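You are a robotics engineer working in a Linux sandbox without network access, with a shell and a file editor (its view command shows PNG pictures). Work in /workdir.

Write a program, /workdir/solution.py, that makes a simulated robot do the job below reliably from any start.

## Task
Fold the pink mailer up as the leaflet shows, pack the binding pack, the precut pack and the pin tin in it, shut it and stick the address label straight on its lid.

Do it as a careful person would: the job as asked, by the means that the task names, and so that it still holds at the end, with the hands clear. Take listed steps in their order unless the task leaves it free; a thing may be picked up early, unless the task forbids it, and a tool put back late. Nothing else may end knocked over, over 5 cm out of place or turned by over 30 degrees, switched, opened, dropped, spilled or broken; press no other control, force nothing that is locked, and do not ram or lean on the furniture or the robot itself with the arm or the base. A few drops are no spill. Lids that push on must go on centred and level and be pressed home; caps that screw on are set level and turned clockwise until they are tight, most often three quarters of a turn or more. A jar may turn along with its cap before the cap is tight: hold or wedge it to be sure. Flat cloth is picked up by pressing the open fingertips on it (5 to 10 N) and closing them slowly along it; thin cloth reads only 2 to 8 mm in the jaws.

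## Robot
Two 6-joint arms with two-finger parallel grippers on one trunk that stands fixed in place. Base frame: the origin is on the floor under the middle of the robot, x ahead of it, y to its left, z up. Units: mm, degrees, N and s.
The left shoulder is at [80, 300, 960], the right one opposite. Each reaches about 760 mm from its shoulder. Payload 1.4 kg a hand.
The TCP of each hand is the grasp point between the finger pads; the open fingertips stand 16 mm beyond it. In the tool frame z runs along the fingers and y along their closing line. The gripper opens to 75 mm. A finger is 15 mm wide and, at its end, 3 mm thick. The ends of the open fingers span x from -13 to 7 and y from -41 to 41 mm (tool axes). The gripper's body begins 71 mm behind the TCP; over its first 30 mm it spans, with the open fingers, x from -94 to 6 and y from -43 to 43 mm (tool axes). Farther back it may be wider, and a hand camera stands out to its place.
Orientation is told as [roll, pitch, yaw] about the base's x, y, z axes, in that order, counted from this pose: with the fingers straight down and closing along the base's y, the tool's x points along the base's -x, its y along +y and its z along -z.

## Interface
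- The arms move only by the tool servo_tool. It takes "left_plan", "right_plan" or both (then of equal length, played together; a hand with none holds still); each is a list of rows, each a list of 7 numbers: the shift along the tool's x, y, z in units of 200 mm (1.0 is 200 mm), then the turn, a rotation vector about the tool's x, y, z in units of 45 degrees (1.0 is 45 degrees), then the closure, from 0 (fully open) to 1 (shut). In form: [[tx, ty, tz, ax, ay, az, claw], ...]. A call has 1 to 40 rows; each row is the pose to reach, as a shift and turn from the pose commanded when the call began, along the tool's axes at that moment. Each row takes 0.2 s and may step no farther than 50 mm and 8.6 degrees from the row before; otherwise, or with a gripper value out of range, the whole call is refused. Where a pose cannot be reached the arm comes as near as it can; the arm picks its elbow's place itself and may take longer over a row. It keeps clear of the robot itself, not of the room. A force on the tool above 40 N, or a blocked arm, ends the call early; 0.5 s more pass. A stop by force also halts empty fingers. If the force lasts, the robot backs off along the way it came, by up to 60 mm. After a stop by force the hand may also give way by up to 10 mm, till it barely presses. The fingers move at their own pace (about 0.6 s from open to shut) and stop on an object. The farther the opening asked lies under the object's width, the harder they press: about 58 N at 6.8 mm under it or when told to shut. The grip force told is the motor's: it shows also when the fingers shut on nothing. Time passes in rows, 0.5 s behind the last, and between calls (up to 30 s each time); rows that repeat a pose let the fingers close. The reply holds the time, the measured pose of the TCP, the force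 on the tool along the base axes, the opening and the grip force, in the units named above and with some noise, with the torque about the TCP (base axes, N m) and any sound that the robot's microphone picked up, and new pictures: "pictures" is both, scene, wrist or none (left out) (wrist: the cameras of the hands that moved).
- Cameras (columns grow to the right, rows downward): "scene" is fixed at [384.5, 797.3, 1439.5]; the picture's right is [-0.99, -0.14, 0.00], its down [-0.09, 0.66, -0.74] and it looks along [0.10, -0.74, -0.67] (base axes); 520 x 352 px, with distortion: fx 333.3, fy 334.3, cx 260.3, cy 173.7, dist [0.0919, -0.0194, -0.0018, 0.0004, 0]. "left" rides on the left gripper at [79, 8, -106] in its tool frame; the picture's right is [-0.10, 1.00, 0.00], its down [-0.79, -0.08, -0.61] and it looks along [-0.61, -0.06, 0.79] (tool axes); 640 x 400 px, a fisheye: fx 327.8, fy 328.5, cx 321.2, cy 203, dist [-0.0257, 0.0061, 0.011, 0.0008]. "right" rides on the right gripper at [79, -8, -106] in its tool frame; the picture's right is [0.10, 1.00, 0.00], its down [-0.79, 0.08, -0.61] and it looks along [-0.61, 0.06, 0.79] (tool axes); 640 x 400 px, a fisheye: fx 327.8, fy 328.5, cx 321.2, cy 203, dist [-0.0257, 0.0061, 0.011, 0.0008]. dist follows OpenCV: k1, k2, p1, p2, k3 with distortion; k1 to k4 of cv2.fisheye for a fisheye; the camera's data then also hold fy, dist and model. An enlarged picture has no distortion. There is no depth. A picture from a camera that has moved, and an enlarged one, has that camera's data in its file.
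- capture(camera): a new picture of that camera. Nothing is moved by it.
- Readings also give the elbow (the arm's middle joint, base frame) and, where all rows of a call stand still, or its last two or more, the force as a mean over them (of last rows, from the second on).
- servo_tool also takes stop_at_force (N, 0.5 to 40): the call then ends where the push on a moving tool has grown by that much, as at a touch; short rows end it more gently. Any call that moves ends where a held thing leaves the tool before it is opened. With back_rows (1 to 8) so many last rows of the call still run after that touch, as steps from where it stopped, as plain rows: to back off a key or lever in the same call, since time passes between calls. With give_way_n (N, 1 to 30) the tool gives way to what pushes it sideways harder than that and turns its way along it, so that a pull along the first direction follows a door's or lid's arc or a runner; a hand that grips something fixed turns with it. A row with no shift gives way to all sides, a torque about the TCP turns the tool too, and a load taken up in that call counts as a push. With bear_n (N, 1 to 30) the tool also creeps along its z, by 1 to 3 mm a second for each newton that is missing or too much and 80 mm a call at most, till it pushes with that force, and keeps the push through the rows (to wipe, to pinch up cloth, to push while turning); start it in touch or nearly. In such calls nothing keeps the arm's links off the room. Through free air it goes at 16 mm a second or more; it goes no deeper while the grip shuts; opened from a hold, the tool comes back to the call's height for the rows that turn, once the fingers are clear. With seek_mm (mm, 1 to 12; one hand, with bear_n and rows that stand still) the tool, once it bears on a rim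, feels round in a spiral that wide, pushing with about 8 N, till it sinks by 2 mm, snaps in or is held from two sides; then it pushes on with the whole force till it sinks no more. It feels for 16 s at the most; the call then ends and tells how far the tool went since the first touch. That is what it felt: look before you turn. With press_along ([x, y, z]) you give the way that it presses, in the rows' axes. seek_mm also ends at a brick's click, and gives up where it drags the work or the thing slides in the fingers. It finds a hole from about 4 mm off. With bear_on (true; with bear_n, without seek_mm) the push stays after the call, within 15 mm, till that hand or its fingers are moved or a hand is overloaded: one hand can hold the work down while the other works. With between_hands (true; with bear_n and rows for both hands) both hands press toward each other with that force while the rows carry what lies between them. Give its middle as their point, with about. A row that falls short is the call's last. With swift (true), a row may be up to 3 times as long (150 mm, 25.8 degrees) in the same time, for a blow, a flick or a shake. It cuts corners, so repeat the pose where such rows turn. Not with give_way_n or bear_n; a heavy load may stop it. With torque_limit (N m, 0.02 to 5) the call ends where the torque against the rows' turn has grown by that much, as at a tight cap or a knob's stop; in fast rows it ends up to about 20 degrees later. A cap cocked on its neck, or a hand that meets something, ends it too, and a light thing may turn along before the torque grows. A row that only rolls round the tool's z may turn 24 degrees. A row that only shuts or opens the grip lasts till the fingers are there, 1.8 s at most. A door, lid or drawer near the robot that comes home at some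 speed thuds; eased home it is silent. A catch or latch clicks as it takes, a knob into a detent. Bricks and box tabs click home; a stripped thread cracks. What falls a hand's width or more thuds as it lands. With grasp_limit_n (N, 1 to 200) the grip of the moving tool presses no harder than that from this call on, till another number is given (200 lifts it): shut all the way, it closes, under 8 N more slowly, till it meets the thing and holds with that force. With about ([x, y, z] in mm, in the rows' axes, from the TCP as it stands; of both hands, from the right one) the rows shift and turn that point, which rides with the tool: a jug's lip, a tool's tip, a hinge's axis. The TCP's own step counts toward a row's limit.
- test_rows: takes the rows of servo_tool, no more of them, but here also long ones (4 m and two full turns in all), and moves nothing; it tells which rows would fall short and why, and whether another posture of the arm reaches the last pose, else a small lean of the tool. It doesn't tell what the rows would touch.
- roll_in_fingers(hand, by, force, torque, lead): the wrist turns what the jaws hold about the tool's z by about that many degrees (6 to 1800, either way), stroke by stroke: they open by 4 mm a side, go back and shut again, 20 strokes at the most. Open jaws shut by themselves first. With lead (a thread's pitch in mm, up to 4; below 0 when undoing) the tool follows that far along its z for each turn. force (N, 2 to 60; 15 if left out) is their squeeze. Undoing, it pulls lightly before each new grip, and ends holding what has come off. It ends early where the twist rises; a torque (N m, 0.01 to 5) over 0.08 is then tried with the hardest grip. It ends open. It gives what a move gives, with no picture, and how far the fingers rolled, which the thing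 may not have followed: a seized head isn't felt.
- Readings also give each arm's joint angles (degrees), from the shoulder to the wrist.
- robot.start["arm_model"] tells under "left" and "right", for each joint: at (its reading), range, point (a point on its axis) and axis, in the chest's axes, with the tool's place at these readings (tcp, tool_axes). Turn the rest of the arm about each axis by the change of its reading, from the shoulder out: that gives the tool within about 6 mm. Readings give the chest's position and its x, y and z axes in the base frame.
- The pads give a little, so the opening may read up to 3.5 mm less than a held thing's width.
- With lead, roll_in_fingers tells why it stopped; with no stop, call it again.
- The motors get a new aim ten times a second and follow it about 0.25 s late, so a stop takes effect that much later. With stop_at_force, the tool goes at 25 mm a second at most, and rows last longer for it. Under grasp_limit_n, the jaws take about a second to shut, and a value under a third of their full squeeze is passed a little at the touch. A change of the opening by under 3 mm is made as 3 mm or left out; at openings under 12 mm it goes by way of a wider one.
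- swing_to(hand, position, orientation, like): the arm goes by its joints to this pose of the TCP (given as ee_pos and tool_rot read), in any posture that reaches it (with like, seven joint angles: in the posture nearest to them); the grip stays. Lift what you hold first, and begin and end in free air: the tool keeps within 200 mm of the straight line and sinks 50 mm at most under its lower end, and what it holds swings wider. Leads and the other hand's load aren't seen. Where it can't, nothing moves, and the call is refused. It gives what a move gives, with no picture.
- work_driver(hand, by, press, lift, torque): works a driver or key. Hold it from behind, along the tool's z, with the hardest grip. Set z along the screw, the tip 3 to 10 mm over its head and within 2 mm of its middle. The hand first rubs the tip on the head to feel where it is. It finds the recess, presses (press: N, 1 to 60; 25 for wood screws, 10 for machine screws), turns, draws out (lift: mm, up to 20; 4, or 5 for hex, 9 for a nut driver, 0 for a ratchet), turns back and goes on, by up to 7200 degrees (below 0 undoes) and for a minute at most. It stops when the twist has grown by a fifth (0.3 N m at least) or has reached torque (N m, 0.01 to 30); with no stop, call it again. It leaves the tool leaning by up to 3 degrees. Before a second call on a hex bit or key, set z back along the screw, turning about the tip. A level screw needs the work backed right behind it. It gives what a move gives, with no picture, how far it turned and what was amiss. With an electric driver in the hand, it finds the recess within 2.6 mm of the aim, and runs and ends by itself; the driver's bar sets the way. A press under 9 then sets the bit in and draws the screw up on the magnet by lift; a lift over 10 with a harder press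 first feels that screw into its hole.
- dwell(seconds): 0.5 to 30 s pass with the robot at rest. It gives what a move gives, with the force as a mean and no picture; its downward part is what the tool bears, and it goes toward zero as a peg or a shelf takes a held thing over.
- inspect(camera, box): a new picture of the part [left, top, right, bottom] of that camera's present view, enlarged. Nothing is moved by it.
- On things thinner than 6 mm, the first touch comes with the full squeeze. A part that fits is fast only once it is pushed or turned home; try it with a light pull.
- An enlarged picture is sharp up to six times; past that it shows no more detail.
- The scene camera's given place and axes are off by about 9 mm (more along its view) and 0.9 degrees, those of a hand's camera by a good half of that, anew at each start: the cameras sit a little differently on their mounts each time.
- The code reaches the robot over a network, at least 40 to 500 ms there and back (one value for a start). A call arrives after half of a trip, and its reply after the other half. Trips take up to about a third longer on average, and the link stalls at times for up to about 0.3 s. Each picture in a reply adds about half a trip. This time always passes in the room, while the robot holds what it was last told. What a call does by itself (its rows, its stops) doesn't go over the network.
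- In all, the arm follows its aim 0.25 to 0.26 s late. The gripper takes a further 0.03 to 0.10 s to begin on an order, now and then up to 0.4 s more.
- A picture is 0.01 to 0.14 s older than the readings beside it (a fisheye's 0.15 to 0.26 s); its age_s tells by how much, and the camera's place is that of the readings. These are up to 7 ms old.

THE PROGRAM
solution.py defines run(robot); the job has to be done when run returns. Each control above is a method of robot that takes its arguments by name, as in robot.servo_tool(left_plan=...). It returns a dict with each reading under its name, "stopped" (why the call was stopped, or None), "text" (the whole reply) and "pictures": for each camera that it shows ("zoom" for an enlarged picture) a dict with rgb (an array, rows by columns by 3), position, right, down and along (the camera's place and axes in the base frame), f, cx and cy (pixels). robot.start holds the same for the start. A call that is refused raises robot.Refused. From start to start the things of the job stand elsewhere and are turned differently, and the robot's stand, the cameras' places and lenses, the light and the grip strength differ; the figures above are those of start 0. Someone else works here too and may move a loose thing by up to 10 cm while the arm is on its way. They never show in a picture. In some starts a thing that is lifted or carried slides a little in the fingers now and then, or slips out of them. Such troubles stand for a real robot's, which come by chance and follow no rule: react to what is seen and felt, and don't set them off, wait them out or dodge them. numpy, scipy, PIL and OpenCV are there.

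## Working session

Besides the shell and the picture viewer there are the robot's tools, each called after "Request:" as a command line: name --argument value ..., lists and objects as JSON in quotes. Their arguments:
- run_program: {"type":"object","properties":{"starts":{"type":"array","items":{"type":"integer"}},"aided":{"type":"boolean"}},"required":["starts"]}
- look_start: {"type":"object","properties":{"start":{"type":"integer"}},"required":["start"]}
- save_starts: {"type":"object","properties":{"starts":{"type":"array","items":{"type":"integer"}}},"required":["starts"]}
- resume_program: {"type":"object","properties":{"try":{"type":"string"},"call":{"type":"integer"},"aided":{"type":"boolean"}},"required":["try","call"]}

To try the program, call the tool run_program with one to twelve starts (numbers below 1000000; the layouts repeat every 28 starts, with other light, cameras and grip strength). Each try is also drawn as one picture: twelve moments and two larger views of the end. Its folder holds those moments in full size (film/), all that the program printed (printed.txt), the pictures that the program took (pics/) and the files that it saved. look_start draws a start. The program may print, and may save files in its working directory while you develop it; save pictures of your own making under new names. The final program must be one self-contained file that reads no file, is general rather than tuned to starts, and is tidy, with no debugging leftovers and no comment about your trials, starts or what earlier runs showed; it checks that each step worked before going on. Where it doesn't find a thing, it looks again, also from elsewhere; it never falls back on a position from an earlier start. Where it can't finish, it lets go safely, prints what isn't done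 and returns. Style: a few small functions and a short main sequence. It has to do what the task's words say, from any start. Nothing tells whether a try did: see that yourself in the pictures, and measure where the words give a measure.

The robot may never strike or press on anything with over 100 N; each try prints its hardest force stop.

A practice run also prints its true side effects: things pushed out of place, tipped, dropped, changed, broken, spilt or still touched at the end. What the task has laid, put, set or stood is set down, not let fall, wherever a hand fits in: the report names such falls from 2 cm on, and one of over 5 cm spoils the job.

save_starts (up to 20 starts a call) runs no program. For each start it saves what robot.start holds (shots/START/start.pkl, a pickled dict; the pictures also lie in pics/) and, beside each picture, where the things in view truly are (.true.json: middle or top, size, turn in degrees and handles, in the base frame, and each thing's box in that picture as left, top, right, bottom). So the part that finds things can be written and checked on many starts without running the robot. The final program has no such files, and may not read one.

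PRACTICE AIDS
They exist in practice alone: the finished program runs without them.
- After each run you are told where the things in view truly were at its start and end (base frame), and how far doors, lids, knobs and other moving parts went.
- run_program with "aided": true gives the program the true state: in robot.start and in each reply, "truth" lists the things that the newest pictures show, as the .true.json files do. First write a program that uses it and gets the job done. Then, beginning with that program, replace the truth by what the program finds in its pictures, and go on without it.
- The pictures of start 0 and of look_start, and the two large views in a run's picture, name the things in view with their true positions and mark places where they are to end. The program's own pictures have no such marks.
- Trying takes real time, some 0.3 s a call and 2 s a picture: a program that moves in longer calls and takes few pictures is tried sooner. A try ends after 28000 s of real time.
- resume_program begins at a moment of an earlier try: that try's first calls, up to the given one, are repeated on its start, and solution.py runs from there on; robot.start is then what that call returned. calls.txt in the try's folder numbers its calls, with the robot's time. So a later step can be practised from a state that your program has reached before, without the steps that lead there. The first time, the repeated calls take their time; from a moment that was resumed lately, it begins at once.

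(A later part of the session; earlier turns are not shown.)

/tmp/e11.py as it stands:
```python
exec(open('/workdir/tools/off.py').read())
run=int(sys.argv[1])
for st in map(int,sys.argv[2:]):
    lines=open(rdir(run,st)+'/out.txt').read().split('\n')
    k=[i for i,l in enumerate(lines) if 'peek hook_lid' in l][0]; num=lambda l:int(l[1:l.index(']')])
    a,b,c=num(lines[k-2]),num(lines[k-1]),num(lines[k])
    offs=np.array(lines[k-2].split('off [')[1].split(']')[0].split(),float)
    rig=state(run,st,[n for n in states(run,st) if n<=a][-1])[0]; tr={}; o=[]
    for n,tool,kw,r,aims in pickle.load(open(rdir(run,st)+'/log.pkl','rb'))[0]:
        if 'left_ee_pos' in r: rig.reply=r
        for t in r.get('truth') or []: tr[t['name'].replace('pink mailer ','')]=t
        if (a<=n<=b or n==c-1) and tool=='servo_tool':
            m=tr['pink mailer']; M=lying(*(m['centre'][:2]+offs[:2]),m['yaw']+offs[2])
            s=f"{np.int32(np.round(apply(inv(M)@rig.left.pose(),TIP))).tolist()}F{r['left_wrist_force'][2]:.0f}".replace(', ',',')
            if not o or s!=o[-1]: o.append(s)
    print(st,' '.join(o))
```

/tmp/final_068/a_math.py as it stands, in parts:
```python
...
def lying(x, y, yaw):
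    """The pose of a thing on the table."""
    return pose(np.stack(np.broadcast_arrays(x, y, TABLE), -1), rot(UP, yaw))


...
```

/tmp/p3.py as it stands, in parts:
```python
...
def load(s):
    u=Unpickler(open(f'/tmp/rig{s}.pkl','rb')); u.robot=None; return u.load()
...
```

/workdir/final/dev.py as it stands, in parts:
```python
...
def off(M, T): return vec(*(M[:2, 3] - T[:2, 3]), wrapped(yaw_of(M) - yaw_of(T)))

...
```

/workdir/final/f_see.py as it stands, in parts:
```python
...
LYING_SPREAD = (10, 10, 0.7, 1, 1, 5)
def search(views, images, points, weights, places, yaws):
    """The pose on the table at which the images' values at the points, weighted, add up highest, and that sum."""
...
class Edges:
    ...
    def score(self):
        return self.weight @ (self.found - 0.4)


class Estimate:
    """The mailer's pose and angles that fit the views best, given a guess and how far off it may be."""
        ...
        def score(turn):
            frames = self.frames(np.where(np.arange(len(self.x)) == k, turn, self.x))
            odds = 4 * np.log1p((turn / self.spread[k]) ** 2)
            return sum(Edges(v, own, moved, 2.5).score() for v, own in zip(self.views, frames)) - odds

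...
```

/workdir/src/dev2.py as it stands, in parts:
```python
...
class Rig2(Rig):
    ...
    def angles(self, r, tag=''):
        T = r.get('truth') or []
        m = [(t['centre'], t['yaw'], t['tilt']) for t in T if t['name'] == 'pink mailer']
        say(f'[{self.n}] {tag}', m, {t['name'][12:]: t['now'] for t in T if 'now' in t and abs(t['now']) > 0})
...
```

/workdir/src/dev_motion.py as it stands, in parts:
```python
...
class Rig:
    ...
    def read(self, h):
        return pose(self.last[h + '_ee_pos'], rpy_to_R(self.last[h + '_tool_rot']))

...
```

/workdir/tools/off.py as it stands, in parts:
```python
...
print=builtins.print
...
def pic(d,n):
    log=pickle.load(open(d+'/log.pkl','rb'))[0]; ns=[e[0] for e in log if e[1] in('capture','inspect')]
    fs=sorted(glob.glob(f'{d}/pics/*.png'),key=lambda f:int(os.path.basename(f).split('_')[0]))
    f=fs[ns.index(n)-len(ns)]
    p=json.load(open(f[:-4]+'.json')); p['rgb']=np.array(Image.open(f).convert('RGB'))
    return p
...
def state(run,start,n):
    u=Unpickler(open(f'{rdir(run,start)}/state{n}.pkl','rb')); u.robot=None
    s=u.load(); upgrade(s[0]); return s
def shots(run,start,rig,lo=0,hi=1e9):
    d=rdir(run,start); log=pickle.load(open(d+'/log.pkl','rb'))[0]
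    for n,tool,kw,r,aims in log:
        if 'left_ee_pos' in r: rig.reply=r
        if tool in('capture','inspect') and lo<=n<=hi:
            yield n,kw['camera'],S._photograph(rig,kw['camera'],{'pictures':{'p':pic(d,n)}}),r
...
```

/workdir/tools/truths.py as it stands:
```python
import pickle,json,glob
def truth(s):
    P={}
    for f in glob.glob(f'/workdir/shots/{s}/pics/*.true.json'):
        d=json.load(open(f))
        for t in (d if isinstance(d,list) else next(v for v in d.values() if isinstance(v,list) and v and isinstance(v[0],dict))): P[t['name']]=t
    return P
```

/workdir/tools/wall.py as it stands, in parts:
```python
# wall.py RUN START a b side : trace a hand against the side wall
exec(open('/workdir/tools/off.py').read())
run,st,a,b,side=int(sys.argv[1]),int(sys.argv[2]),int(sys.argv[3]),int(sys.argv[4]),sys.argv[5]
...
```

View /workdir/view/a.png

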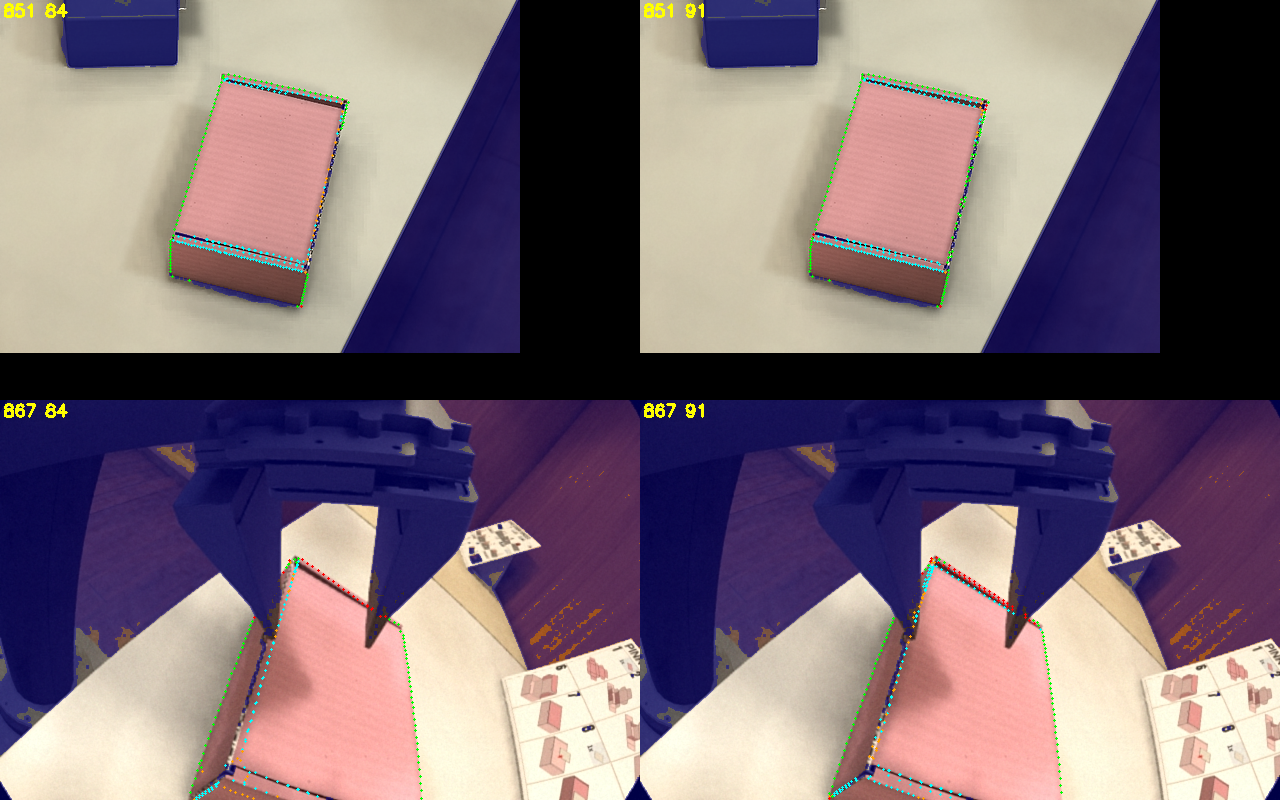

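```bash
cd /workdir && cat final/i_poses.py final/j_plan.py final/l_walls.py
```

```text
# ---------------------------------------------------------------- the hands' poses, in the mailer's frame

def aimed(side, towards, tilt, roll, rake=0):
    """An orientation of the left hand (side 1), or its mirror image."""
    return lean(90 - side * (90 - towards), tilt, side * roll, rake)


def grip_on(panel, angles, point, towards, flip):
    """The jaws about a panel, with their tips at a point of it and heading along it."""
    return panel_frame(panel, angles) @ at(vec(*point, 1), axes(vec(cos(towards), sin(towards), 0), flip * UP))


def side_name(side):
    return 'left ' if side > 0 else 'right '


CORNER = vec(-210, 35, 1)
FLOOR_PRESS = at(vec(-30, 40, 2), lean(-75, 25, 90))
FIRST_GRIP = grip_on('front', {'front': 88}, (-40, -90), 70, 1)
FRONT_GRIP = grip_on('front', {'front': 88}, (62, -90), 115, -1)
FRONT = Crease('front', -40, {})


def under_front(depth, height=7):
    return at(FRONT.point(61 - depth, height), lean(90, 52, -90, 30))


def front_stop(angle, behind=4):
    radius, tilt = (np.interp(angle, (10, 45, 90, 140), keys) for keys in ((45, 42, 42, 46), (52, 48, 30, 20)))
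    return at(FRONT.arc(angle, radius, behind), lean(90, tilt, -90, 30)), 0, [FRONT.way(angle + 90), FRONT.way(angle)]


def wall_grip(side, height=25):
    return at(Crease(side_name(side) + 'outer', -12, {}).point(-2.4, height), aimed(side, 0, 0, 90, 25))


def wall_press(side, inset=1.5, tilt=18, rake=25):
    return at(Crease(side_name(side) + 'outer', -12, {}).point(-inset, 63), aimed(side, 0, tilt, 90, rake))


CLEAR_OF_WING = wall_press(1, 3.5, 32, 10)


def tipped(side, roll, pitch, pivot=150):
    """The mailer with one side and its back raised."""
    return about(side * pivot * X, side * Y, roll) @ about(-58.5 * Y, X, pitch)


def hanging(share):
    """The blank as the hand on its front wall tips it, and as it then hangs, since that wall's crease gives."""
    held = tipped(1, 16 * share, 5 * share)
    return held, held @ nudge(share * vec(0, 0, -7.5, -5, 0, 0))


def lid_grip(back, lid):
    return grip_on('lid', {'back': back, 'lid': lid}, (-55, 212), -13, -1)


BACK_FOLD = [(45, 0), (55, -10), (65, -22), (75, -35), (90, -50), (105, -60), (120, -68), (135, -74), (150, -80), (162, -84),
             (171, -88)]


def ear_stop(side, wall, angles, angle, radius=40, behind=5):
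    crease = Crease(f'{side_name(side)}{wall} ear', -90.5 if wall == 'front' else 74.5, angles)
    attitude = (-12, 45, 15) if wall == 'front' else vec(-8, 50, 80) + vec(45, -5, 25) * max(angle, 0) / 150
    return at(crease.arc(angle, radius, behind), aimed(side, *attitude)), 0, [crease.way(angle + 90)]


def ear_entry(side, wall, angles, angle):
    """The poses that bring the fingers behind an ear."""
    T = ear_stop(side, wall, angles, angle, *((48, 20) if angle < 30 else (40, 14)))[0]
    return np.array([lifted(backed(T, 55), 40), backed(T, 45), T])


# The side wall's way up and over: the angles of its outer and inner part, where the finger meets the inner part,
# the hand's tilt and rake, its gap, and how far the pad lies from the finger's outside.
ROLL_KEYS = np.array([(14, 3, 42, 50, 0, 0, 3), (26, 10, 41, 50, 3, 0, 3), (45, 20, 38, 50, 5, 0, 3),
                      (90, 45, 33, 36, 20, 10, 3), (90, 62, 35, 20, 24, 62, 2), (90, 90, 40, 15, 25, 60, 1.5),
                      (90, 130, 47, 5, 25, 54, 0), (90, 165, 53, 2, 25, 26, 0)])
# A wall that has sprung back is first set upright by the outer finger.
REROLL_KEYS = np.array([(90, 98, 40, 32, 25, 54, 1.5), (90, 130, 47, 12, 25, 50, 0), ROLL_KEYS[-1]])


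def roll_stop(side, outer, inner, radius, tilt, rake, gap, lead):
    crease = Crease(side_name(side) + 'outer', -12, {})
    along, across = crease.way(outer + inner), crease.way(outer + inner + 90)
    p = crease.arc(outer, 62) + 4.7 * crease.way(outer + inner / 2) + radius * along - 1.5 * across
    return at(p, aimed(side, 0, tilt, 90, rake), finger(-side * (gap / 2 + lead))), gap, [across, along]


def beside_wall(side, out, height):
    return at(Crease(side_name(side) + 'outer', -12, {}).point(out, height), aimed(side, 0, 50, 90))


def slot(pack):
    u, v, towards = pack.slot
    return at(vec(u, v, 8), lean(towards, pack.rake))


def open_box(lid, tuck=0):
    return dict.fromkeys(NAMES[1:], 90) | {'lid': lid, 'tuck': tuck, 'left wing': 0, 'right wing': 0}


def lid_clamp(lid):
    return grip_on('lid', open_box(lid), (-62, 165), -16, -1)


def tuck_clamp(lid, tuck):
    return grip_on('tuck', open_box(lid, tuck), (24, 252), -110, 1)


def astride(crease, flip, dip, rake, angle, slack, radius, behind):
    """One finger's end on a flap of the lid, the other finger behind the crease."""
    R = axes(-crease.way(dip), flip * crease.way(dip + 90)) @ rot(Y, rake)
    gap = np.clip(radius * (sin(angle - dip) + max(cos(angle - dip) * sin(dip) / cos(dip), 0)) + 2 + slack, 20, 74)
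    return at(crease.arc(angle, radius, behind), R, finger(flip * gap / 2)), gap, [crease.way(angle + 90), crease.way(angle)]


def flap_stop(name, angles, angle, slack=26):
    along, *attitude = {'tuck': (25, 1, -5, -27), 'right wing': (174, 1, 18, 12), 'left wing': (174, -1, 18, 12)}[name]
    return astride(Crease(name, along, angles), *attitude, angle, slack, 42, np.interp(angle, (0, 90), (6, 1)))


def flap_entry(name, angles):
    """The poses and gaps that bring the fingers behind a flap."""
    T, gap, _ = flap_stop(name, angles, angles[name] - 23)
    return [(pose(90 * X) @ T if name == 'tuck' else backed(T, 50), gap), (T, gap)]


def hook_stop(lid, tuck, slack, behind=1):
    tilt, radius = np.interp(lid, (-8, 1, 21, 33, 45, 72), (16, 11, 6, 6, 17, 46)), np.interp(lid, (21, 72), (36, 30))
    return *astride(Crease('tuck', 25, open_box(lid)), 1, tilt - lid, -18, tuck, slack, radius, behind)[:2], XYZ


def lid_press(lid):
    """The rear finger on the lid, the other one beyond its front edge."""
    tilt, gap = (np.interp(lid, (73, 75, 78, 83, 90), keys) for keys in ((33, 22, 12, 3, 0), (40, 46, 52, 55, 55)))
    R = rot(X, tilt) @ axes(-UP, -Y) @ rot(Y, -18)
    return at(apply(panel_frame('lid', open_box(lid)), (25, 208, -0.5)), R, finger(-gap / 2)), gap, XYZ


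def label_grasp(roll):
    return at(vec(0, -31, 0), lean(90, 60, roll))


def label_stop(roll, height):
    """The hand at a height over the label's place, with the far end of the hanging label over its own."""
    return pose((0, 76 - np.sqrt(76 ** 2 - min(height, 40) ** 2), height)) @ label_grasp(roll)


def label_press(u, v):
    return at(vec(u, v, LID), lean(-15, 25, 0, 20))


# ---------------------------------------------------------------- choosing where to work

NOTHING = cKDTree([(0, 0, 0)])


def ease(hand, T, gap, things):
    """How well a hand can take up these poses: 1 is with room to spare, below 0 is not at all."""
    q, margin = hand.solve(T)
    _, room, stand = hand.room(q, gap, things)
    return np.min([margin / 10, room / 15, stand / 20], 0)


class Stage:
    """A piece of work: the mailer's usual place for it, its shapes, and the poses that both hands take up together."""

    def __init__(self, usual, shapes, pairs, rule=None):
        self.usual, self.rule = vec(*usual), rule or supported
        self.outline = np.vstack([placed(folded(angles), RIM_PANEL[::4], RIM[::4]) for angles in shapes])
        self.pairs = pairs

    def ease(self, rig, M):
        things = cKDTree(rig.bench.points())
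        room = rig.bench.room(apply(M, self.outline)) + np.maximum(self.outline[:, 2] - 90, 0)
        scores = [self.rule(rig.bench, M), (room.min(-1) - 8) / 20 - (room < 8).sum(-1) / 10]
        for pair in self.pairs:
            poses = [(hand, M @ T) for hand, T in zip(rig.hands, pair) if T is not None]
            scores += [ease(hand, T, 30, things) for hand, T in poses]
            if len(poses) == 2:
                scores.append(arm_gap(*(hand.shapes(hand.solve(T)[0]) for hand, T in poses)) / 20)
        return np.min(scores, 0)

    def place(self, rig):
        best = self.usual
        for steps, counts in (((14, 40, 8), (8, 4, 2)), ((4, 14, 3), (2, 2, 2))) * 2:
            tries = best + steps * grid(*(range(-n, n + 1) for n in counts))
            scores = np.concatenate([self.ease(rig, lying(*part.T)) for part in np.array_split(tries, 4)])
            best = tries[(np.minimum(scores, 1.2) - norm((tries - self.usual) / (900, 1500, 150))).argmax()]
        return lying(*best)

    def space(self, rig, M):
        """Points of the mailer and the hands that come low over the table."""
        points = [apply(M, self.outline), apply(M, surface(FLAT)[abs(SURFACE[:, 1]) < 60])]
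        for hand, T in ((h, T) for pair in self.pairs for h, T in zip(rig.hands, pair) if T is not None):
            points.append(hand.balls(hand.solve(M @ T)[0]) - np.outer(RADII, UP))
        points = np.vstack(points)
        return points[points[:, 2] < TABLE + 35]


def supported(bench, M):
    """The mailer's floor lies on the table."""
    front, left = bench.inside(apply(M, grid((-70, 70), (-58, 58), [0])))
    return np.minimum(front, left).min(-1) / 10


def overhanging(bench, M):
    """The left wall's corner hangs over the table's edge, far enough to tip the blank by."""
    return np.minimum(1.4 - abs(bench.inside(apply(M, CORNER))[0] + 24) / 7, 1.6 - abs(yaw_of(inv(bench.frame) @ M) - 13) / 5)


def side_stage(side, usual, holder, shape):
    stops = [*ear_entry(side, 'front', shape, 0)[1:], *ear_entry(side, 'back', shape, -45)]
    stops += [ear_stop(side, wall, shape, angle)[0] for wall, angle in (('front', 150), ('back', 0), ('back', 150))]
    stops += [beside_wall(side, 150, 12), wall_grip(side, 12)]
    stops += [roll_stop(side, *key)[0] for key in ROLL_KEYS[2:7]]
    return Stage(usual, [shape], [(T, holder)[::side] for T in stops])


def wrapping(name, angles):
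    return [flap_entry(name, angles)[0][0], flap_stop(name, angles, 0)[0], flap_stop(name, angles, 150)[0]]


def packing_stage(usual):
    pairs = [(lifted(slot(pack), height), None)[::pack.side] for pack in new_packs() for height in (0, 100)]
    pairs += [(wall_grip(1), None), (backed(lid_clamp(-42), 90), None)]
    pairs += [(lid_clamp(15), T) for T in wrapping('tuck', open_box(15))]
    pairs += [(lid_clamp(-8), T) for T in wrapping('right wing', open_box(-8, 70))]
    return Stage(usual, [open_box(-42)], pairs)


def shutting_stage(usual):
    pairs = [(T, tuck_clamp(-8, 70)) for T in (*backed(lid_clamp(-8), vec(0, 90)), *wrapping('left wing', open_box(-8, 70)))]
    pairs += [(CLEAR_OF_WING, lifted(hook_stop(-8, 70, 18)[0], 25))]
    pairs += [(label_press(0, 25), pose((0, -way, LID)) @ label_stop(roll, 13)) for roll in (90, -90) for way in (0, 22)]
    return Stage(usual, [open_box(-8)], pairs)


def stages():
    walls = {'front': 88, 'back': 88, 'lid': -40}
    left_wall = {'left ' + name: 90 for name in ('front ear', 'back ear', 'outer', 'top', 'inner')}
    held, raised = hanging(1)
    return {
        'front': Stage((460, 20, 13), [FLAT], [(None, under_front(-45, 30)), (None, under_front(-20))]
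                       + [(FLOOR_PRESS, front_stop(angle)[0]) for angle in (20, 90, 140)] + [(None, FIRST_GRIP)], overhanging),
        'regrip': Stage((410, 20, -50), [{'front': 88}],
                        [(None, backed(grip, way)) for grip in (FIRST_GRIP, FRONT_GRIP) for way in (0, 60)]),
        'back': Stage((405, 10, -62), [{'front': 88}],
                      [(backed(raised @ lid_grip(0, 0), way), held @ FRONT_GRIP) for way in (0, 90)]
                      + [(lid_grip(*key), FRONT_GRIP) for key in BACK_FOLD[::2]]),
        'left': side_stage(1, (450, 50, -72), FRONT_GRIP, walls),
        'right': side_stage(-1, (450, -20, -104), wall_grip(1), walls | left_wall),
        'packing': packing_stage((425, -40, -77)),
        'shutting': shutting_stage((425, -40, -77))}


STAGES = stages()


def plan(rig):
    survey(rig)
    rig.places = {name: stage.place(rig) for name, stage in STAGES.items()}


# ---------------------------------------------------------------- holding the mailer

def approach(hand, T, gap, load=0):
    """Goes to a pose in the mailer's frame and looks from there; follows the mailer if it has been moved."""
    for _ in range(3):
        hand.travel(hand.rig.box.M @ T, gap, load)
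        views = look(hand.rig, hand)
        if norm(change(hand.target(), hand.rig.box.M @ T)) < 25:
            return views
    raise Failed('the mailer does not stay in its place')


def holds(hand, name):
    return hand.hold is not None and hand.hold[0] == name


def take_hold(hand, name, grip, gap=30, way=60, thickness=1.4):
    """Takes hold of the mailer; grip gives the tool's pose in the mailer's frame for the creases' angles."""
    box = hand.rig.box
    if holds(hand, name):
        return
    release(hand)
    approach(hand, backed(grip(box.angles), way), gap)
    hand.reach(backed(box.M @ grip(box.angles), way - 20), 3)
    hand.reach(box.M @ grip(box.angles))
    if not 0.5 * thickness < hand.pinch(25) < thickness + 2:
        raise Failed(f'the {hand.name} hand missed the {name}')
    hand.hold, hand.grip = (name, gap, way), inv(box.M) @ hand.target()


def release(hand):
    if hand.hold:
        (_, gap, way), hand.hold, T = hand.hold, None, hand.rig.box.M @ hand.grip
        hand.move(T, (T, gap), hold=2)
        hand.move(backed(T, way), step=20)


def carry(hand, goal):
    """Slides the held mailer to another place."""
    box = hand.rig.box
    if norm(change(box.M, goal)) > 10:
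        path = drag_path(hand.rig, goal, hand.rig.loose_packs())
        hand.move(*lifted(path[2::2] @ hand.grip, 3), goal @ hand.grip, hold=1)
        box.M = goal


def bear(hand, force):
    """Presses the held mailer on the table."""
    hand.move(hand.loaded(hand.rig.box.M @ hand.grip, -force * UP), step=10, hold=1)


def sweep(first, last, step):
    return np.linspace(first, last, int(abs(last - first) / step) + 2)


def check(box, name, low, high):
    if not low <= box.angles[name] <= high:
        raise Failed(f'the {name} crease stands at {box.angles[name]:.0f} degrees')


# ---------------------------------------------------------------- the front and back walls

def tipping(rig):
    """Where the left hand presses on the overhanging corner, and the attitude that keeps it clear of the stand."""
    corner = apply(inv(rig.bench.frame) @ rig.box.M, CORNER)
    corner[0] = max(corner[0], -20)
    corner, attitudes = apply(rig.bench.frame, corner), lean(*grid(range(180, 226, 15), (10, 20, 30), (60, 75, 90)).T)
    scores = np.min([ease(rig.left, at(corner + height * UP, attitudes), 0, rig.things()) for height in (40, -20)], 0)
    return corner, attitudes[(np.minimum(scores, 1.5) - attitudes[:, 2, 2]).argmax()]


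def tip_blank(rig, corner, attitude):
    """Presses the overhanging corner down until the front wall is off the table; returns the blank's pose then."""
    left, M, push = rig.left, rig.box.M, None
    sagging = {'left outer': -6, 'left top': -11, 'left inner': -11}
    left.reach(at(corner + 8 * UP, attitude))
    for first, last in ((0, 32), (37, 44)):
        turns = rig.bench.frame @ pose(R=rot(Y, -sweep(first, last, 9))) @ inv(rig.bench.frame)
        push = left.steer([(at(p, attitude), 0, XYZ) for p in apply(turns, corner)], push=push, limit=5, within=2.5, hold=1)
        guesses = [M @ pose(-7 * X) @ about(220 * X, Y, roll) @ about(290 * Y, X, -pitch) for roll in (1, 3) for pitch in (2, 5)]
        views = [scene_view(rig, rig.box.points()), hand_view(rig.right)]
        seen = max((Estimate(views, guess, rig.box.angles | sagging, (10, 10, 10, 4, 4, 4), dict.fromkeys(sagging, 4), 20)
                    for guess in guesses), key=lambda e: e.seen)
        note_tip(rig, M, seen)
        if seen.agreement > 0.3 and apply(seen.M, FRONT.point(61, 0))[2] > TABLE + (16 if first else 24):
            return seen.M
    raise Failed('the blank did not tip')


def get_under_front(rig):
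    """Slips the right hand's fingers under the front wall while the left hand tips the blank."""
    left, right, box = rig.left, rig.right, rig.box
    drag_to_edge(rig)
    left.rest()
    right.travel(box.M @ under_front(-45, 30), 0)
    left.travel(lifted(at(*tipping(rig)), 40), 0)
    look(rig, left, right)
    if overhanging(rig.bench, box.M) < 0:
        raise Failed('the blank has been moved')
    corner, attitude = tipping(rig)
    raised = tip_blank(rig, corner, attitude)
    M = lying(*raised[:2, 3], yaw_of(raised))
    right.reach(M @ under_front(-20))
    right.reach(M @ under_front(20))
    right.reach(M @ under_front(20, 18))
    left.move(at(corner, attitude), at(corner + 50 * UP, attitude), step=5)
    box.M = between(box.M, M, 0.5)
    box.expect({'front': 20}, 8)


def fold_front(rig):
    left, right, box = rig.left, rig.right, rig.box
    look(rig)
    if box.angles['front'] < 13:
        get_under_front(rig)
    else:
        start = front_stop(box.angles['front'], min(0.4 * box.angles['front'], 25))[0]
        approach(right, pose((0, -45, 15)) @ start, 0)
        right.move(box.M @ pose(-30 * Y) @ start, box.M @ start, step=10)
    left.travel(lifted(box.M @ FLOOR_PRESS, 60), 0)
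    left.move(box.M @ FLOOR_PRESS, left.loaded(box.M @ FLOOR_PRESS, -22 * UP), step=10, hold=1)
    look(rig, left, right)
    check(box, 'front', 10, 100)
    stops = [front_stop(angle) for angle in sweep(box.angles['front'], 142, 13)]
    box.expect({'front': 45}, 20)
    right.steer(stops, box.M, limit=8, within=5)
    note_peak(rig)
    rig.wait(30)
    right.move(*[box.M @ front_stop(angle)[0] for angle in sweep(130, 70, 12)], box.M @ front_stop(70, 25)[0], step=15)
    left.move(box.M @ FLOOR_PRESS, lifted(box.M @ FLOOR_PRESS, 90), step=15)
    box.expect({'front': 82}, 8)
    look(rig, left, right)
    check(box, 'front', 68, 100)
    left.rest()


def take_front(rig, name, grip):
    """Takes hold of the front wall as it leans, and sets it upright."""
    right, box = rig.right, rig.box

    def leaning(angles):
        return about(FRONT.origin, X, 88 - angles['front']) @ grip

    if not holds(right, name):
        release(right)
        box.expect({'front': min(box.angles['front'], 84)}, 7)
        take_hold(right, name, leaning)
        right.grip = about(FRONT.origin, X, box.angles['front'] - 88) @ right.grip
        right.move(box.M @ right.grip)
    box.expect({'front': 88}, 3)


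def hold_front(rig, place):
    """Has the right hand hold the front wall, with the mailer at one of its places."""
    right = rig.right
    if not right.hold and ease(right, rig.box.M @ FRONT_GRIP, 30, rig.things(rig.box)) < 0.6:
        take_front(rig, 'middle of the front wall', FIRST_GRIP)
        carry(right, rig.places['regrip'])
    take_front(rig, 'front wall', FRONT_GRIP)
    carry(right, place)


def take_lid(rig):
    """Tips the blank by its front wall, takes the lid's corner and lays the floor down again."""
    left, right, box = rig.left, rig.right, rig.box
    back, lid = box.angles['back'], box.angles['lid']
    share = np.clip(1 - back / 20, 0, 1)
    held, raised = box.M @ hanging(share)
    left.travel(lifted(backed(raised @ lid_grip(back, lid), 90), 60 * share), 55)
    right.move(held @ right.grip, step=10, hold=2)
    left.reach(backed(raised @ lid_grip(back, lid), 90), 3)
    note_tip(rig, raised, None)
    left.reach(raised @ lid_grip(back, lid))
    if not 0.7 < left.pinch(58) < 3.5:
        raise Failed('the left hand missed the lid')
    ts = np.linspace(0.1, 1, 10)
    lowered = [box.M @ tipped(1, 16 * share * (1 - t * t), 5 * share * (1 - t)) for t in ts]
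    rig.move({left: [M @ lid_grip(back + 35 * share * t, lid + 5 * share * t) for M, t in zip(lowered, ts)],
              right: [M @ right.grip for M in lowered]})


def fold_back(rig):
    left, right, box = rig.left, rig.right, rig.box
    if box.angles['back'] >= 85:
        return
    hold_front(rig, rig.places['back'])
    look(rig)
    take_lid(rig)
    bear(right, 12)
    keys = [key for key in BACK_FOLD if key[0] > box.angles['back']]
    box.expect({'back': 45, 'lid': -20}, 20)
    left.steer([(lid_grip(*key), 0, [Y, UP]) for key in keys], box.M, limit=13, within=5)
    note_peak(rig)
    rig.wait(30)
    left.steer([(lid_grip(*key), 0, [Y, UP]) for key in ((150, -72), (130, -56), (110, -40), (97, -25))], box.M, limit=10, within=6)
    T = box.M @ lid_grip(92, -30)
    left.move(T, (T, 50), hold=2)
    left.move(backed(T, 100))
    box.expect({'back': 90, 'lid': -40}, 8)
    box.expect({'left back ear': -25, 'right back ear': -25}, 12)
    look(rig, left)
    check(box, 'back', 85, 104)


# ---------------------------------------------------------------- the ears and the side walls

def push_ear(hand, wall, peak):
    rig, box, name = hand.rig, hand.rig.box, f'{hand.name} {wall} ear'

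    def stop(angle):
        return ear_stop(hand.side, wall, box.angles, angle)

    first = box.angles[name]
    entry = box.M @ ear_entry(hand.side, wall, box.angles, first)
    hand.travel(entry[0], 0)
    hand.move(*entry[1:], step=20, hold=1)
    if norm(apply(hand.pose(), TIP) - apply(entry[-1], TIP)) > 14:
        raise Failed(f'the way to the {name} is blocked')
    stops, leave = [stop(angle) for angle in (*sweep(first, peak, 17), peak)], [stop(a)[0] for a in (peak - 30, 100, 65)]
    box.expect({name: 45}, 25)
    hand.steer(stops, box.M)
    note_peak(rig)
    rig.wait(30)
    hand.move(*box.M @ leave, backed(box.M @ leave[-1], 70))
    box.expect({name: 86}, 30)
    box.expect({wall: box.angles[wall]}, 4)
    look(rig, hand)


def fold_ear(hand, wall):
    box, name, peak = hand.rig.box, f'{hand.name} {wall} ear', 150
    for _ in range(4):
        if box.angles[name] < 84:
            push_ear(hand, wall, peak)
            peak = min(peak + np.clip((89 - box.angles[name]) / 0.6, 6, 18), 178)
    check(box, name, 80, 108)


def get_under_side(hand):
    """Slips the fingers under the flat side wall while the other hand tips the mailer; returns the keys that follow."""
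    rig, box, side, holder = hand.rig, hand.rig.box, hand.side, hand.other
    hand.travel(lifted(box.M @ beside_wall(side, 150, 12), 80), 0)
    hand.move(box.M @ beside_wall(side, 150, 12), step=20)
    holder.move(box.M @ tipped(side, 8, 2, 150 if side > 0 else 93) @ holder.grip, step=10, hold=2)
    hand.move(box.M @ beside_wall(side, 107, 6), step=15)
    rig.move({hand: [box.M @ roll_stop(side, *key)[0] for key in ROLL_KEYS[:2]],
              holder: [box.M @ holder.grip, holder.loaded(box.M @ holder.grip, -8 * UP)]}, step=10)
    return ROLL_KEYS[2:]


def get_over_side(hand, outer, inner):
    """Brings the open fingers over a side wall that has sprung back half way; returns the keys that follow."""
    first = (outer, inner - 20, 40, min(105 - outer, 50), 25, 60, 1.5)
    T, gap, _ = roll_stop(hand.side, *first)
    hand.travel(backed(hand.rig.box.M @ T, 70), gap)
    hand.move(hand.rig.box.M @ T, step=15)
    return np.vstack([first, REROLL_KEYS])


def lock_side(hand):
    """Squeezes the rolled wall and draws it down until its tabs click into the floor."""
    rig, M, side = hand.rig, hand.rig.box.M, hand.side
    for height in (14, 18, 22):
        hand.move((M @ wall_grip(side, height), 0), hold=6, grasp_limit_n=30)
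        if hand.opening() < 9:
            break
        hand.set_gap(28)
    for force in (8, 12, 15):
        if 'click' not in rig.heard:
            hand.move(hand.loaded(M @ wall_grip(side, 12), -force * UP), step=4, hold=3, grasp_limit_n=5)
    hand.move(M @ wall_grip(side, 10), (M @ wall_grip(side, 10), 22), hold=1)
    hand.move(lifted(M @ wall_grip(side), 65), step=15)


def fold_side(hand):
    rig, box, side = hand.rig, hand.rig.box, hand.side
    creases = [side_name(side) + part for part in ('outer', 'top', 'inner')]
    outer, top, inner = map(box.angles.get, creases)
    keys = get_under_side(hand) if outer < 25 else get_over_side(hand, outer, top + inner)
    note_peak(rig)
    stops = [roll_stop(side, *key) for a, b in zip(keys, keys[1:]) for key in np.linspace(a, b, 5)[1:]]
    box.expect(dict(zip(creases, (52, 45, 45))), 15)
    rig.heard = ''
    hand.steer(stops, box.M, step=12)
    note_peak(rig)
    if norm(change(hand.pose(), box.M @ stops[-1][0])[:3]) > 22:
        raise Failed(f'the {hand.name} wall did not roll over')
    lock_side(hand)
    if 'click' not in rig.heard:
        look(rig, hand)
        check(box, creases[0], 80, 100)


def bear_on_wall(hand, press, force):
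    """Presses on the top of a side wall; returns the poses that lead off it."""
    approach(hand, backed(press, 45), 0)
    T = hand.rig.box.M @ press
    hand.reach(lifted(T, 6), 1.5)
    hand.move(lifted(T, -7), step=6, hold=2)
    hand.move(hand.loaded(lifted(T, -7), -force * UP), step=6, hold=3)
    return [lifted(T, -7), lifted(T, 5), backed(T, 45)]


def build_side(rig, side):
    """Folds one side's ears in and rolls its wall over them, while the other hand holds the mailer."""
    hand, box, name = rig.hand(side), rig.box, side_name(side)
    if side > 0:
        hold_front(rig, rig.places['left'])
    else:
        hold_wall(rig.left, rig.places['right'])
    bear(hand.other, 8)
    look(rig, hand)
    if box.angles[name + 'outer'] < 75:
        fold_ear(hand, 'front')
        fold_ear(hand, 'back')
        fold_side(hand)
    creases = [name + part for part in ('outer', 'top', 'inner', 'front ear', 'back ear')]
    box.expect(dict.fromkeys(['front', 'back', *creases], 90), 2)
    for force in (18, 28):
        if 'click' not in rig.heard:
            hand.move(*bear_on_wall(hand, wall_press(side), force), step=10)
    look(rig, hand)
    check(box, name + 'outer', 82, 98)
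    if 'click' not in rig.heard:
        raise Failed(f'the {name}wall did not click home')
    box.lock(creases + ['front', 'back'] * (side < 0))


def hold_wall(hand, place):
    """Has a hand hold its locked side wall, with the mailer at a place."""
    take_hold(hand, 'side wall', lambda angles: wall_grip(hand.side), 28, 65, 6)
    release(hand.other)
    hand.other.rest()
    carry(hand, place)
```

```bash
cd /workdir && python3 /tmp/e11.py 77 31 36 54 46 50 52 33 38 40 43 45 47 2>&1 | cut -c1-200; grep "peek hook_lid" runs/077_*/out.txt | cut -c1-170; for d in runs/077_*; do grep "\] label" $d/out.txt | tail -1 | cut -c1-150; done; grep -H "the lid stands" runs/0[4-7]*/out.txt | cut -c1-120
```

```text
31 [-91,-13,71]F1 [-91,-13,70]F-0 [-88,-10,65]F3 [-89,-11,62]F11 [-90,-10,62]F11 [-90,-10,62]F10 [-89,-11,62]F9
36 [-93,-14,70]F0 [-89,-12,72]F0 [-90,-12,70]F0 [-87,-11,65]F3 [-88,-11,63]F12 [-88,-11,63]F10 [-88,-11,63]F11 [-88,-11,63]F12
54 [-92,-14,71]F0 [-90,-13,70]F0 [-88,-11,64]F2 [-89,-11,62]F12 [-89,-11,62]F9 [-89,-11,62]F10
46 [-92,-13,71]F1 [-90,-11,71]F1 [-88,-11,63]F3 [-89,-11,62]F10 [-89,-11,62]F11 [-88,-11,62]F9
50 [-92,-14,69]F0 [-88,-11,71]F0 [-89,-11,70]F0 [-90,-12,70]F-0 [-89,-9,64]F2 [-90,-10,62]F11 [-90,-10,62]F10 [-89,-10,62]F11 [-89,-10,62]F10
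52 [-91,-14,71]F1 [-90,-11,70]F-0 [-89,-11,61]F1 [-90,-11,59]F9 [-90,-11,59]F10 [-90,-11,59]F9 [-90,-11,59]F10
33 [-92,-14,69]F-0 [-89,-12,71]F-0 [-90,-11,62]F2 [-91,-11,60]F12 [-91,-11,60]F10 [-91,-11,60]F9
38 [-93,-14,72]F1 [-89,-11,71]F-2 [-89,-11,70]F-0 [-90,-12,69]F0 [-89,-10,63]F1 [-89,-11,61]F10 [-89,-10,61]F10
40 [-91,-14,71]F-0 [-89,-11,71]F1 [-89,-10,61]F2 [-90,-10,59]F9 [-89,-10,59]F9
43 [-91,-15,71]F0 [-90,-13,70]F0 [-89,-11,62]F1 [-90,-12,60]F10 [-90,-12,60]F9 [-90,-12,60]F8 [-90,-12,60]F9 [-90,-12,60]F10
45 [-92,-13,71]F0 [-90,-11,71]F1 [-89,-12,70]F1 [-88,-11,66]F3 [-90,-11,63]F12 [-90,-11,63]F10 [-90,-11,63]F11 [-90,-11,63]F10
47 [-91,-14,71]F-1 [-90,-13,70]F0 [-87,-10,64]F3 [-89,-10,62]F11 [-88,-11,62]F10 [-89,-11,62]F10 [-88,-12,62]F11
runs/077_start31/out.txt:[880] peek hook_lid true [441 -50 741 -74   0] off [-9.8 -6.5 -3.8] lw=93 lid=73(45) tuck=107(71) rw=101
runs/077_start33/out.txt:[857] peek hook_lid true [438 -74 741 -78   0] off [13.3 -6.5 -1.1] lw=89 lid=70(45) tuck=114(71) rw=90
runs/077_start36/out.txt:[833] peek hook_lid true [427 -66 741 -77   0] off [ 6.4 -3.9 -0.8] tuck=124(70) rw=92 lid=70(45) lw=94
runs/077_start38/out.txt:[927] peek hook_lid true [437 -51 741 -77   0] off [-3.6 -5.9 -0.6] rw=91 lid=71(45) lw=92 tuck=118(70)
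runs/077_start40/out.txt:[888] peek hook_lid true [443 -37 741 -77   0] off [-9.6 -6.  -0.6] lw=97 lid=72(45) tuck=114(66) rw=90
runs/077_start43/out.txt:[868] peek hook_lid true [446 -21 741 -81   0] off [-4.6 -1.2 -1. ] lw=89 lid=71(45) tuck=121(70) rw=91
runs/077_start45/out.txt:[885] peek hook_lid true [446 -93 741 -79   0] off [4.3 9.1 1. ] rw=90 lid=73(45) lw=93 tuck=117(69)
runs/077_start46/out.txt:[855] peek hook_lid true [421 -60 741 -76   0] off [12.3  6.8  1.3] lw=92 lid=70(45) rw=90 tuck=120(70)
runs/077_start47/out.txt:[881] peek hook_lid true [410 -52 741 -81   0] off [12.7  1.1  0.6] rw=89 lw=90 lid=70(45) tuck=119(68)
runs/077_start50/out.txt:[901] peek hook_lid true [438 -57 741 -75   0] off [ -3.9 -12.7  -2.4] lw=93 lid=70(45) tuck=121(70) rw=92
runs/077_start52/out.txt:[871] peek hook_lid true [425 -57 741 -78   0] off [5.  4.3 0. ] rw=90 lw=89 lid=70(45) tuck=118(70)
runs/077_start54/out.txt:[894] peek hook_lid true [427 -49 741 -76   0] off [2.3 7.2 1.1] lw=91 rw=91 lid=70(45) tuck=120(70)
[981] label [440.0, -55.0, 802.0] -73.0 tilt 2 in box [ 4.8 -1.5 62. ] 0.0 off [-5.3 -5.  -3. ] 0.90 gap 6.9
[961] label [441.0, -77.0, 802.0] -78.0 tilt 2 in box [ 2.9 -0.6 62. ] 0.0 off [12.  -5.9  0.7] 0.87 gap 6.5
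[145] label [612.0, -223.0, 815.0] -60.0 tilt 0 in box [ -62.3 -256.1   75. ] -102.0 off [ 3.7 -1.3 -0.2] 0.90 gap 75.1
[1027] label [436.0, -55.0, 802.0] -76.0 tilt 2 in box [ 3.4 -2.8 62. ] 1.0 off [-5.5 -5.8  1.3] 0.78 gap 6.5
[992] label [449.0, -42.0, 802.0] -74.0 tilt 2 in box [ 5.6  1.5 62. ] 0.0 off [-11.4  -4.2  -2.4] 0.86 gap 7.0
[968] label [443.0, -19.0, 802.0] -80.0 tilt 2 in box [-1.8 -4.8 62. ] 1.0 off [-6.5 -0.1 -3.1] 0.87 gap 6.8
[986] label [441.0, -91.0, 802.0] -78.0 tilt 2 in box [-1.1 -5.9 62. ] 1.0 off [ 3.3  9.4 -0.5] 0.91 gap 6.5
[964] label [419.0, -63.0, 802.0] -77.0 tilt 2 in box [ 1.  -0.2 62. ] 0.0 off [11.8  7.9  2.3] 0.89 gap 6.5
[1099] label [410.0, -58.0, 802.0] -81.0 tilt 2 in box [ 4.9 -0.8 62. ] 0.0 off [-14.2 -17.5 -12.7] 0.01 gap 75.2
[1001] label [441.0, -60.0, 802.0] -74.0 tilt 2 in box [ 4.4  0.9 62. ] 1.0 off [ -5.1 -11.4  -4.5] 0.84 gap 6.8
[979] label [427.0, -60.0, 802.0] -79.0 tilt 2 in box [ 3.1  0.4 62. ] -1.0 off [ 4.2  4.1 -0.4] 0.92 gap 74.6
[996] label [429.0, -52.0, 802.0] -75.0 tilt 2 in box [ 3.4  1.2 62. ] 0.0 off [ 1.1  8.1 -2. ] 0.85 gap 6.8
runs/069_start20/out.txt:   [848] !!! the lid stands at 86 degrees ['shut:2025']
runs/070_start9/out.txt:   [1012] !!! the lid stands at 56 degrees ['shut:2031']
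runs/071_start18/out.txt:   [876] !!! the lid stands at 55 degrees ['shut:2065']
runs/071_start21/out.txt:   [929] !!! the lid stands at 56 degrees ['shut:2065']
runs/071_start7/out.txt:   [911] !!! the lid stands at 56 degrees ['shut:2065']
runs/077_start36/out.txt:   [851] !!! the lid stands at 84 degrees ['shut:2093']
runs/077_start36/out.txt:   [881] !!! the lid stands at 84 degrees ['shut:2093']
runs/077_start36/out.txt:   [912] !!! the lid stands at 84 degrees ['shut:2093']
```

```bash
cd /workdir && cat > /tmp/s2.py <<'E'
exec(open('/workdir/tools/off.py').read())
import re
for d in sorted(glob.glob('runs/07[0-7]_start*')):
    run,st=int(d[5:8]),int(d.split('start')[1])
    if not os.path.exists(d+'/out.txt'): continue
    L=open(d+'/out.txt').read().splitlines()
    cps=[int(l.split('call ')[1].split()[0]) for l in L if l.startswith('== ') and 'done' in l and 'left wing' in l and 'room' not in l]
    if not cps: continue
    log=pickle.load(open(d+'/log.pkl','rb'))[0]
    dw=[e[0] for e in log if e[1]=='dwell' and e[2]['seconds']==10]
    for w in dw[:2]:
        l=[l for l in L if l.startswith('[') and ' look ' in l and int(l[1:l.index(']')])>w][0]
        n=int(l[1:l.index(']')])
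        rig=state(run,st,cps[0])[0]
        tr=np.array(l.split('true [')[1].split(']')[0].split(),float); of=np.array(l.split('off [')[1].split(']')[0].split(),float)
        m=re.search(r'lid=(-?\d+)(?:\((-?\d+)\))?',l); true=float(m[1]); est=float(m[2] or m[1])
        M=lying(tr[0]+of[0],tr[1]+of[1],tr[3]+of[2])
        views=[v for _,_,v,_ in shots(run,st,rig,w,n)]
        A=rig.box.angles|{'tuck':89}
        fits=[Estimate(views,M,A|{'lid':lid},LYING_SPREAD,{'lid':1.5}) for lid in (est,91,84,56)]
        print(run,st,n,len(views),'true',true,'est',est,' | '.join(f"{f.angles['lid']:.0f} {f.seen} {f.agreement:.2f} {sum(e.score() for e in f.edges):.0f}" for f in fits))
E
python3 /tmp/s2.py
```

```text
70 0 839 1 true 92.0 est 92.0 92 64 0.83 70 | 91 64 0.83 71 | 87 75 0.86 69 | 56 32 0.28 5
70 10 888 1 true 91.0 est 91.0 91 92 0.99 80 | 91 92 0.99 80 | 85 95 0.98 58 | 58 75 0.70 34
70 11 971 1 true 92.0 est 85.0 88 82 0.87 62 | 91 135 0.91 92 | 87 82 0.87 60 | 56 65 0.49 10
70 12 851 1 true 91.0 est 87.0 87 124 0.99 77 | 91 93 0.99 68 | 86 121 0.98 76 | 57 64 0.51 9
70 15 932 1 true 91.0 est 91.0 91 143 0.98 133 | 91 143 0.98 133 | 90 143 0.97 127 | 55 126 0.82 67
70 17 878 1 true 91.0 est 91.0 89 175 0.98 112 | 89 175 0.98 112 | 85 147 0.98 93 | 57 76 0.55 16
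70 26 843 1 true 91.0 est 91.0 91 117 0.96 87 | 91 117 0.96 87 | 85 88 0.95 61 | 56 66 0.51 12
70 3 865 1 true 91.0 est 91.0 92 119 0.99 105 | 92 119 0.99 105 | 86 148 0.97 108 | 54 99 0.77 45
70 5 836 1 true 91.0 est 91.0 92 123 0.96 98 | 92 123 0.96 98 | 87 129 0.96 85 | 54 108 0.76 44
70 7 857 1 true 92.0 est 92.0 91 78 0.87 66 | 91 131 0.91 94 | 85 100 0.90 67 | 56 53 0.43 5
70 8 826 1 true 91.0 est 91.0 91 93 0.99 71 | 91 93 0.99 71 | 86 123 0.98 76 | 56 66 0.52 11
70 9 1012 4 true 55.0 est 55.0 56 342 0.69 180 | 91 314 0.62 64 | 85 347 0.67 135 | 56 342 0.69 179
70 9 1066 1 true 91.0 est 87.0 87 96 0.86 72 | 92 79 0.78 55 | 87 96 0.85 64 | 53 86 0.68 20
71 18 876 4 true 54.0 est 54.0 55 299 0.71 187 | 93 241 0.63 71 | 87 251 0.53 88 | 55 299 0.70 186
71 18 930 1 true 91.0 est 91.0 90 61 0.92 67 | 90 61 0.92 67 | 87 70 0.96 64 | 56 25 0.26 0
71 21 929 4 true 55.0 est 55.0 56 366 0.77 218 | 92 306 0.74 89 | 88 349 0.72 145 | 56 365 0.77 217
71 21 983 1 true 91.0 est 86.0 87 92 0.99 71 | 91 94 0.98 77 | 86 107 0.91 73 | 56 72 0.54 14
71 22 858 1 true 91.0 est 87.0 87 152 0.97 90 | 92 122 0.97 99 | 86 153 0.97 89 | 54 105 0.81 45
71 24 839 1 true 91.0 est 85.0 90 94 0.99 85 | 91 95 0.99 85 | 87 93 0.99 78 | 56 65 0.53 15
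71 26 863 1 true 91.0 est 85.0 85 111 0.96 83 | 91 108 0.84 87 | 85 111 0.96 82 | 56 41 0.41 12
71 3 841 1 true 91.0 est 91.0 92 123 1.00 110 | 92 123 1.00 110 | 88 149 0.98 111 | 55 103 0.77 44
71 7 911 4 true 55.0 est 55.0 56 351 0.71 206 | 92 301 0.65 90 | 84 326 0.61 135 | 56 352 0.72 205
71 7 962 1 true 91.0 est 91.0 91 150 0.83 99 | 91 150 0.83 99 | 86 118 0.82 74 | 57 39 0.31 -8
71 8 811 1 true 91.0 est 87.0 88 126 0.99 81 | 91 121 0.99 83 | 86 103 0.99 66 | 56 72 0.54 13
72 0 883 1 true 91.0 est 91.0 89 146 0.98 91 | 89 146 0.98 91 | 86 123 0.99 79 | 56 47 0.41 8
72 11 940 1 true 91.0 est 85.0 88 94 1.00 71 | 91 122 0.98 89 | 88 93 0.99 69 | 56 74 0.56 16
72 21 870 1 true 91.0 est 91.0 91 83 0.98 74 | 91 83 0.98 74 | 88 115 0.99 86 | 51 74 0.65 20
72 27 823 1 true 91.0 est 91.0 91 120 0.99 98 | 91 120 0.99 98 | 84 94 0.98 68 | 56 67 0.54 15
72 29 889 1 true 91.0 est 91.0 92 142 0.97 110 | 92 142 0.97 110 | 86 146 0.98 83 | 57 124 0.79 62
72 30 890 1 true 91.0 est 86.0 86 103 1.00 70 | 91 117 1.00 84 | 86 99 1.00 67 | 56 61 0.50 7
72 44 890 1 true 91.0 est 91.0 91 132 0.96 123 | 91 132 0.96 123 | 87 158 0.96 121 | 56 115 0.79 50
72 47 966 4 true 91.0 est 91.0 91 209 0.70 145 | 91 209 0.70 145 | 86 243 0.73 141 | 54 194 0.62 78
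72 53 867 1 true 91.0 est 91.0 91 129 0.98 82 | 91 129 0.98 82 | 87 154 0.99 85 | 56 79 0.56 15
72 7 858 1 true 91.0 est 91.0 91 116 0.99 90 | 91 116 0.99 90 | 85 117 1.00 76 | 57 61 0.50 8
72 9 946 1 true 91.0 est 88.0 88 89 0.89 68 | 92 100 0.76 58 | 87 123 0.89 76 | 54 88 0.77 29
77 31 899 1 true 91.0 est 91.0 92 123 0.98 111 | 92 123 0.98 111 | 87 151 0.97 112 | 54 103 0.77 47
77 33 875 1 true 91.0 est 91.0 92 144 0.99 117 | 92 144 0.99 117 | 86 150 0.99 95 | 54 123 0.78 54
77 36 851 1 true 91.0 est 84.0 89 95 0.99 78 | 91 125 0.98 94 | 89 95 0.99 78 | 57 72 0.55 17
77 36 881 1 true 91.0 est 84.0 89 91 0.98 75 | 91 121 0.98 92 | 89 91 0.98 75 | 56 69 0.55 16
77 38 946 1 true 91.0 est 91.0 92 148 0.99 123 | 92 148 0.99 123 | 85 151 0.98 84 | 56 128 0.80 63
77 40 911 1 true 91.0 est 91.0 91 125 0.99 106 | 91 125 0.99 106 | 86 156 0.97 111 | 56 101 0.76 41
77 43 886 1 true 91.0 est 91.0 90 162 0.95 101 | 90 162 0.95 101 | 86 136 0.99 82 | 56 72 0.54 15
77 45 902 1 true 91.0 est 91.0 91 128 0.99 91 | 91 128 0.99 91 | 87 96 1.00 70 | 55 69 0.55 15
77 46 880 1 true 91.0 est 91.0 91 154 0.99 142 | 91 154 0.99 142 | 82 156 0.98 94 | 55 142 0.86 85
77 47 912 4 true 91.0 est 87.0 87 253 0.74 146 | 91 193 0.69 133 | 86 248 0.73 139 | 54 180 0.59 74
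77 50 920 1 true 91.0 est 87.0 87 131 0.99 75 | 89 147 0.95 80 | 87 125 0.99 73 | 56 67 0.52 6
77 52 889 1 true 91.0 est 91.0 91 96 1.00 89 | 91 96 1.00 89 | 89 94 0.99 85 | 56 70 0.55 18
77 54 912 1 true 91.0 est 88.0 88 101 0.93 69 | 92 75 0.74 51 | 87 98 0.91 68 | 56 49 0.48 9
```

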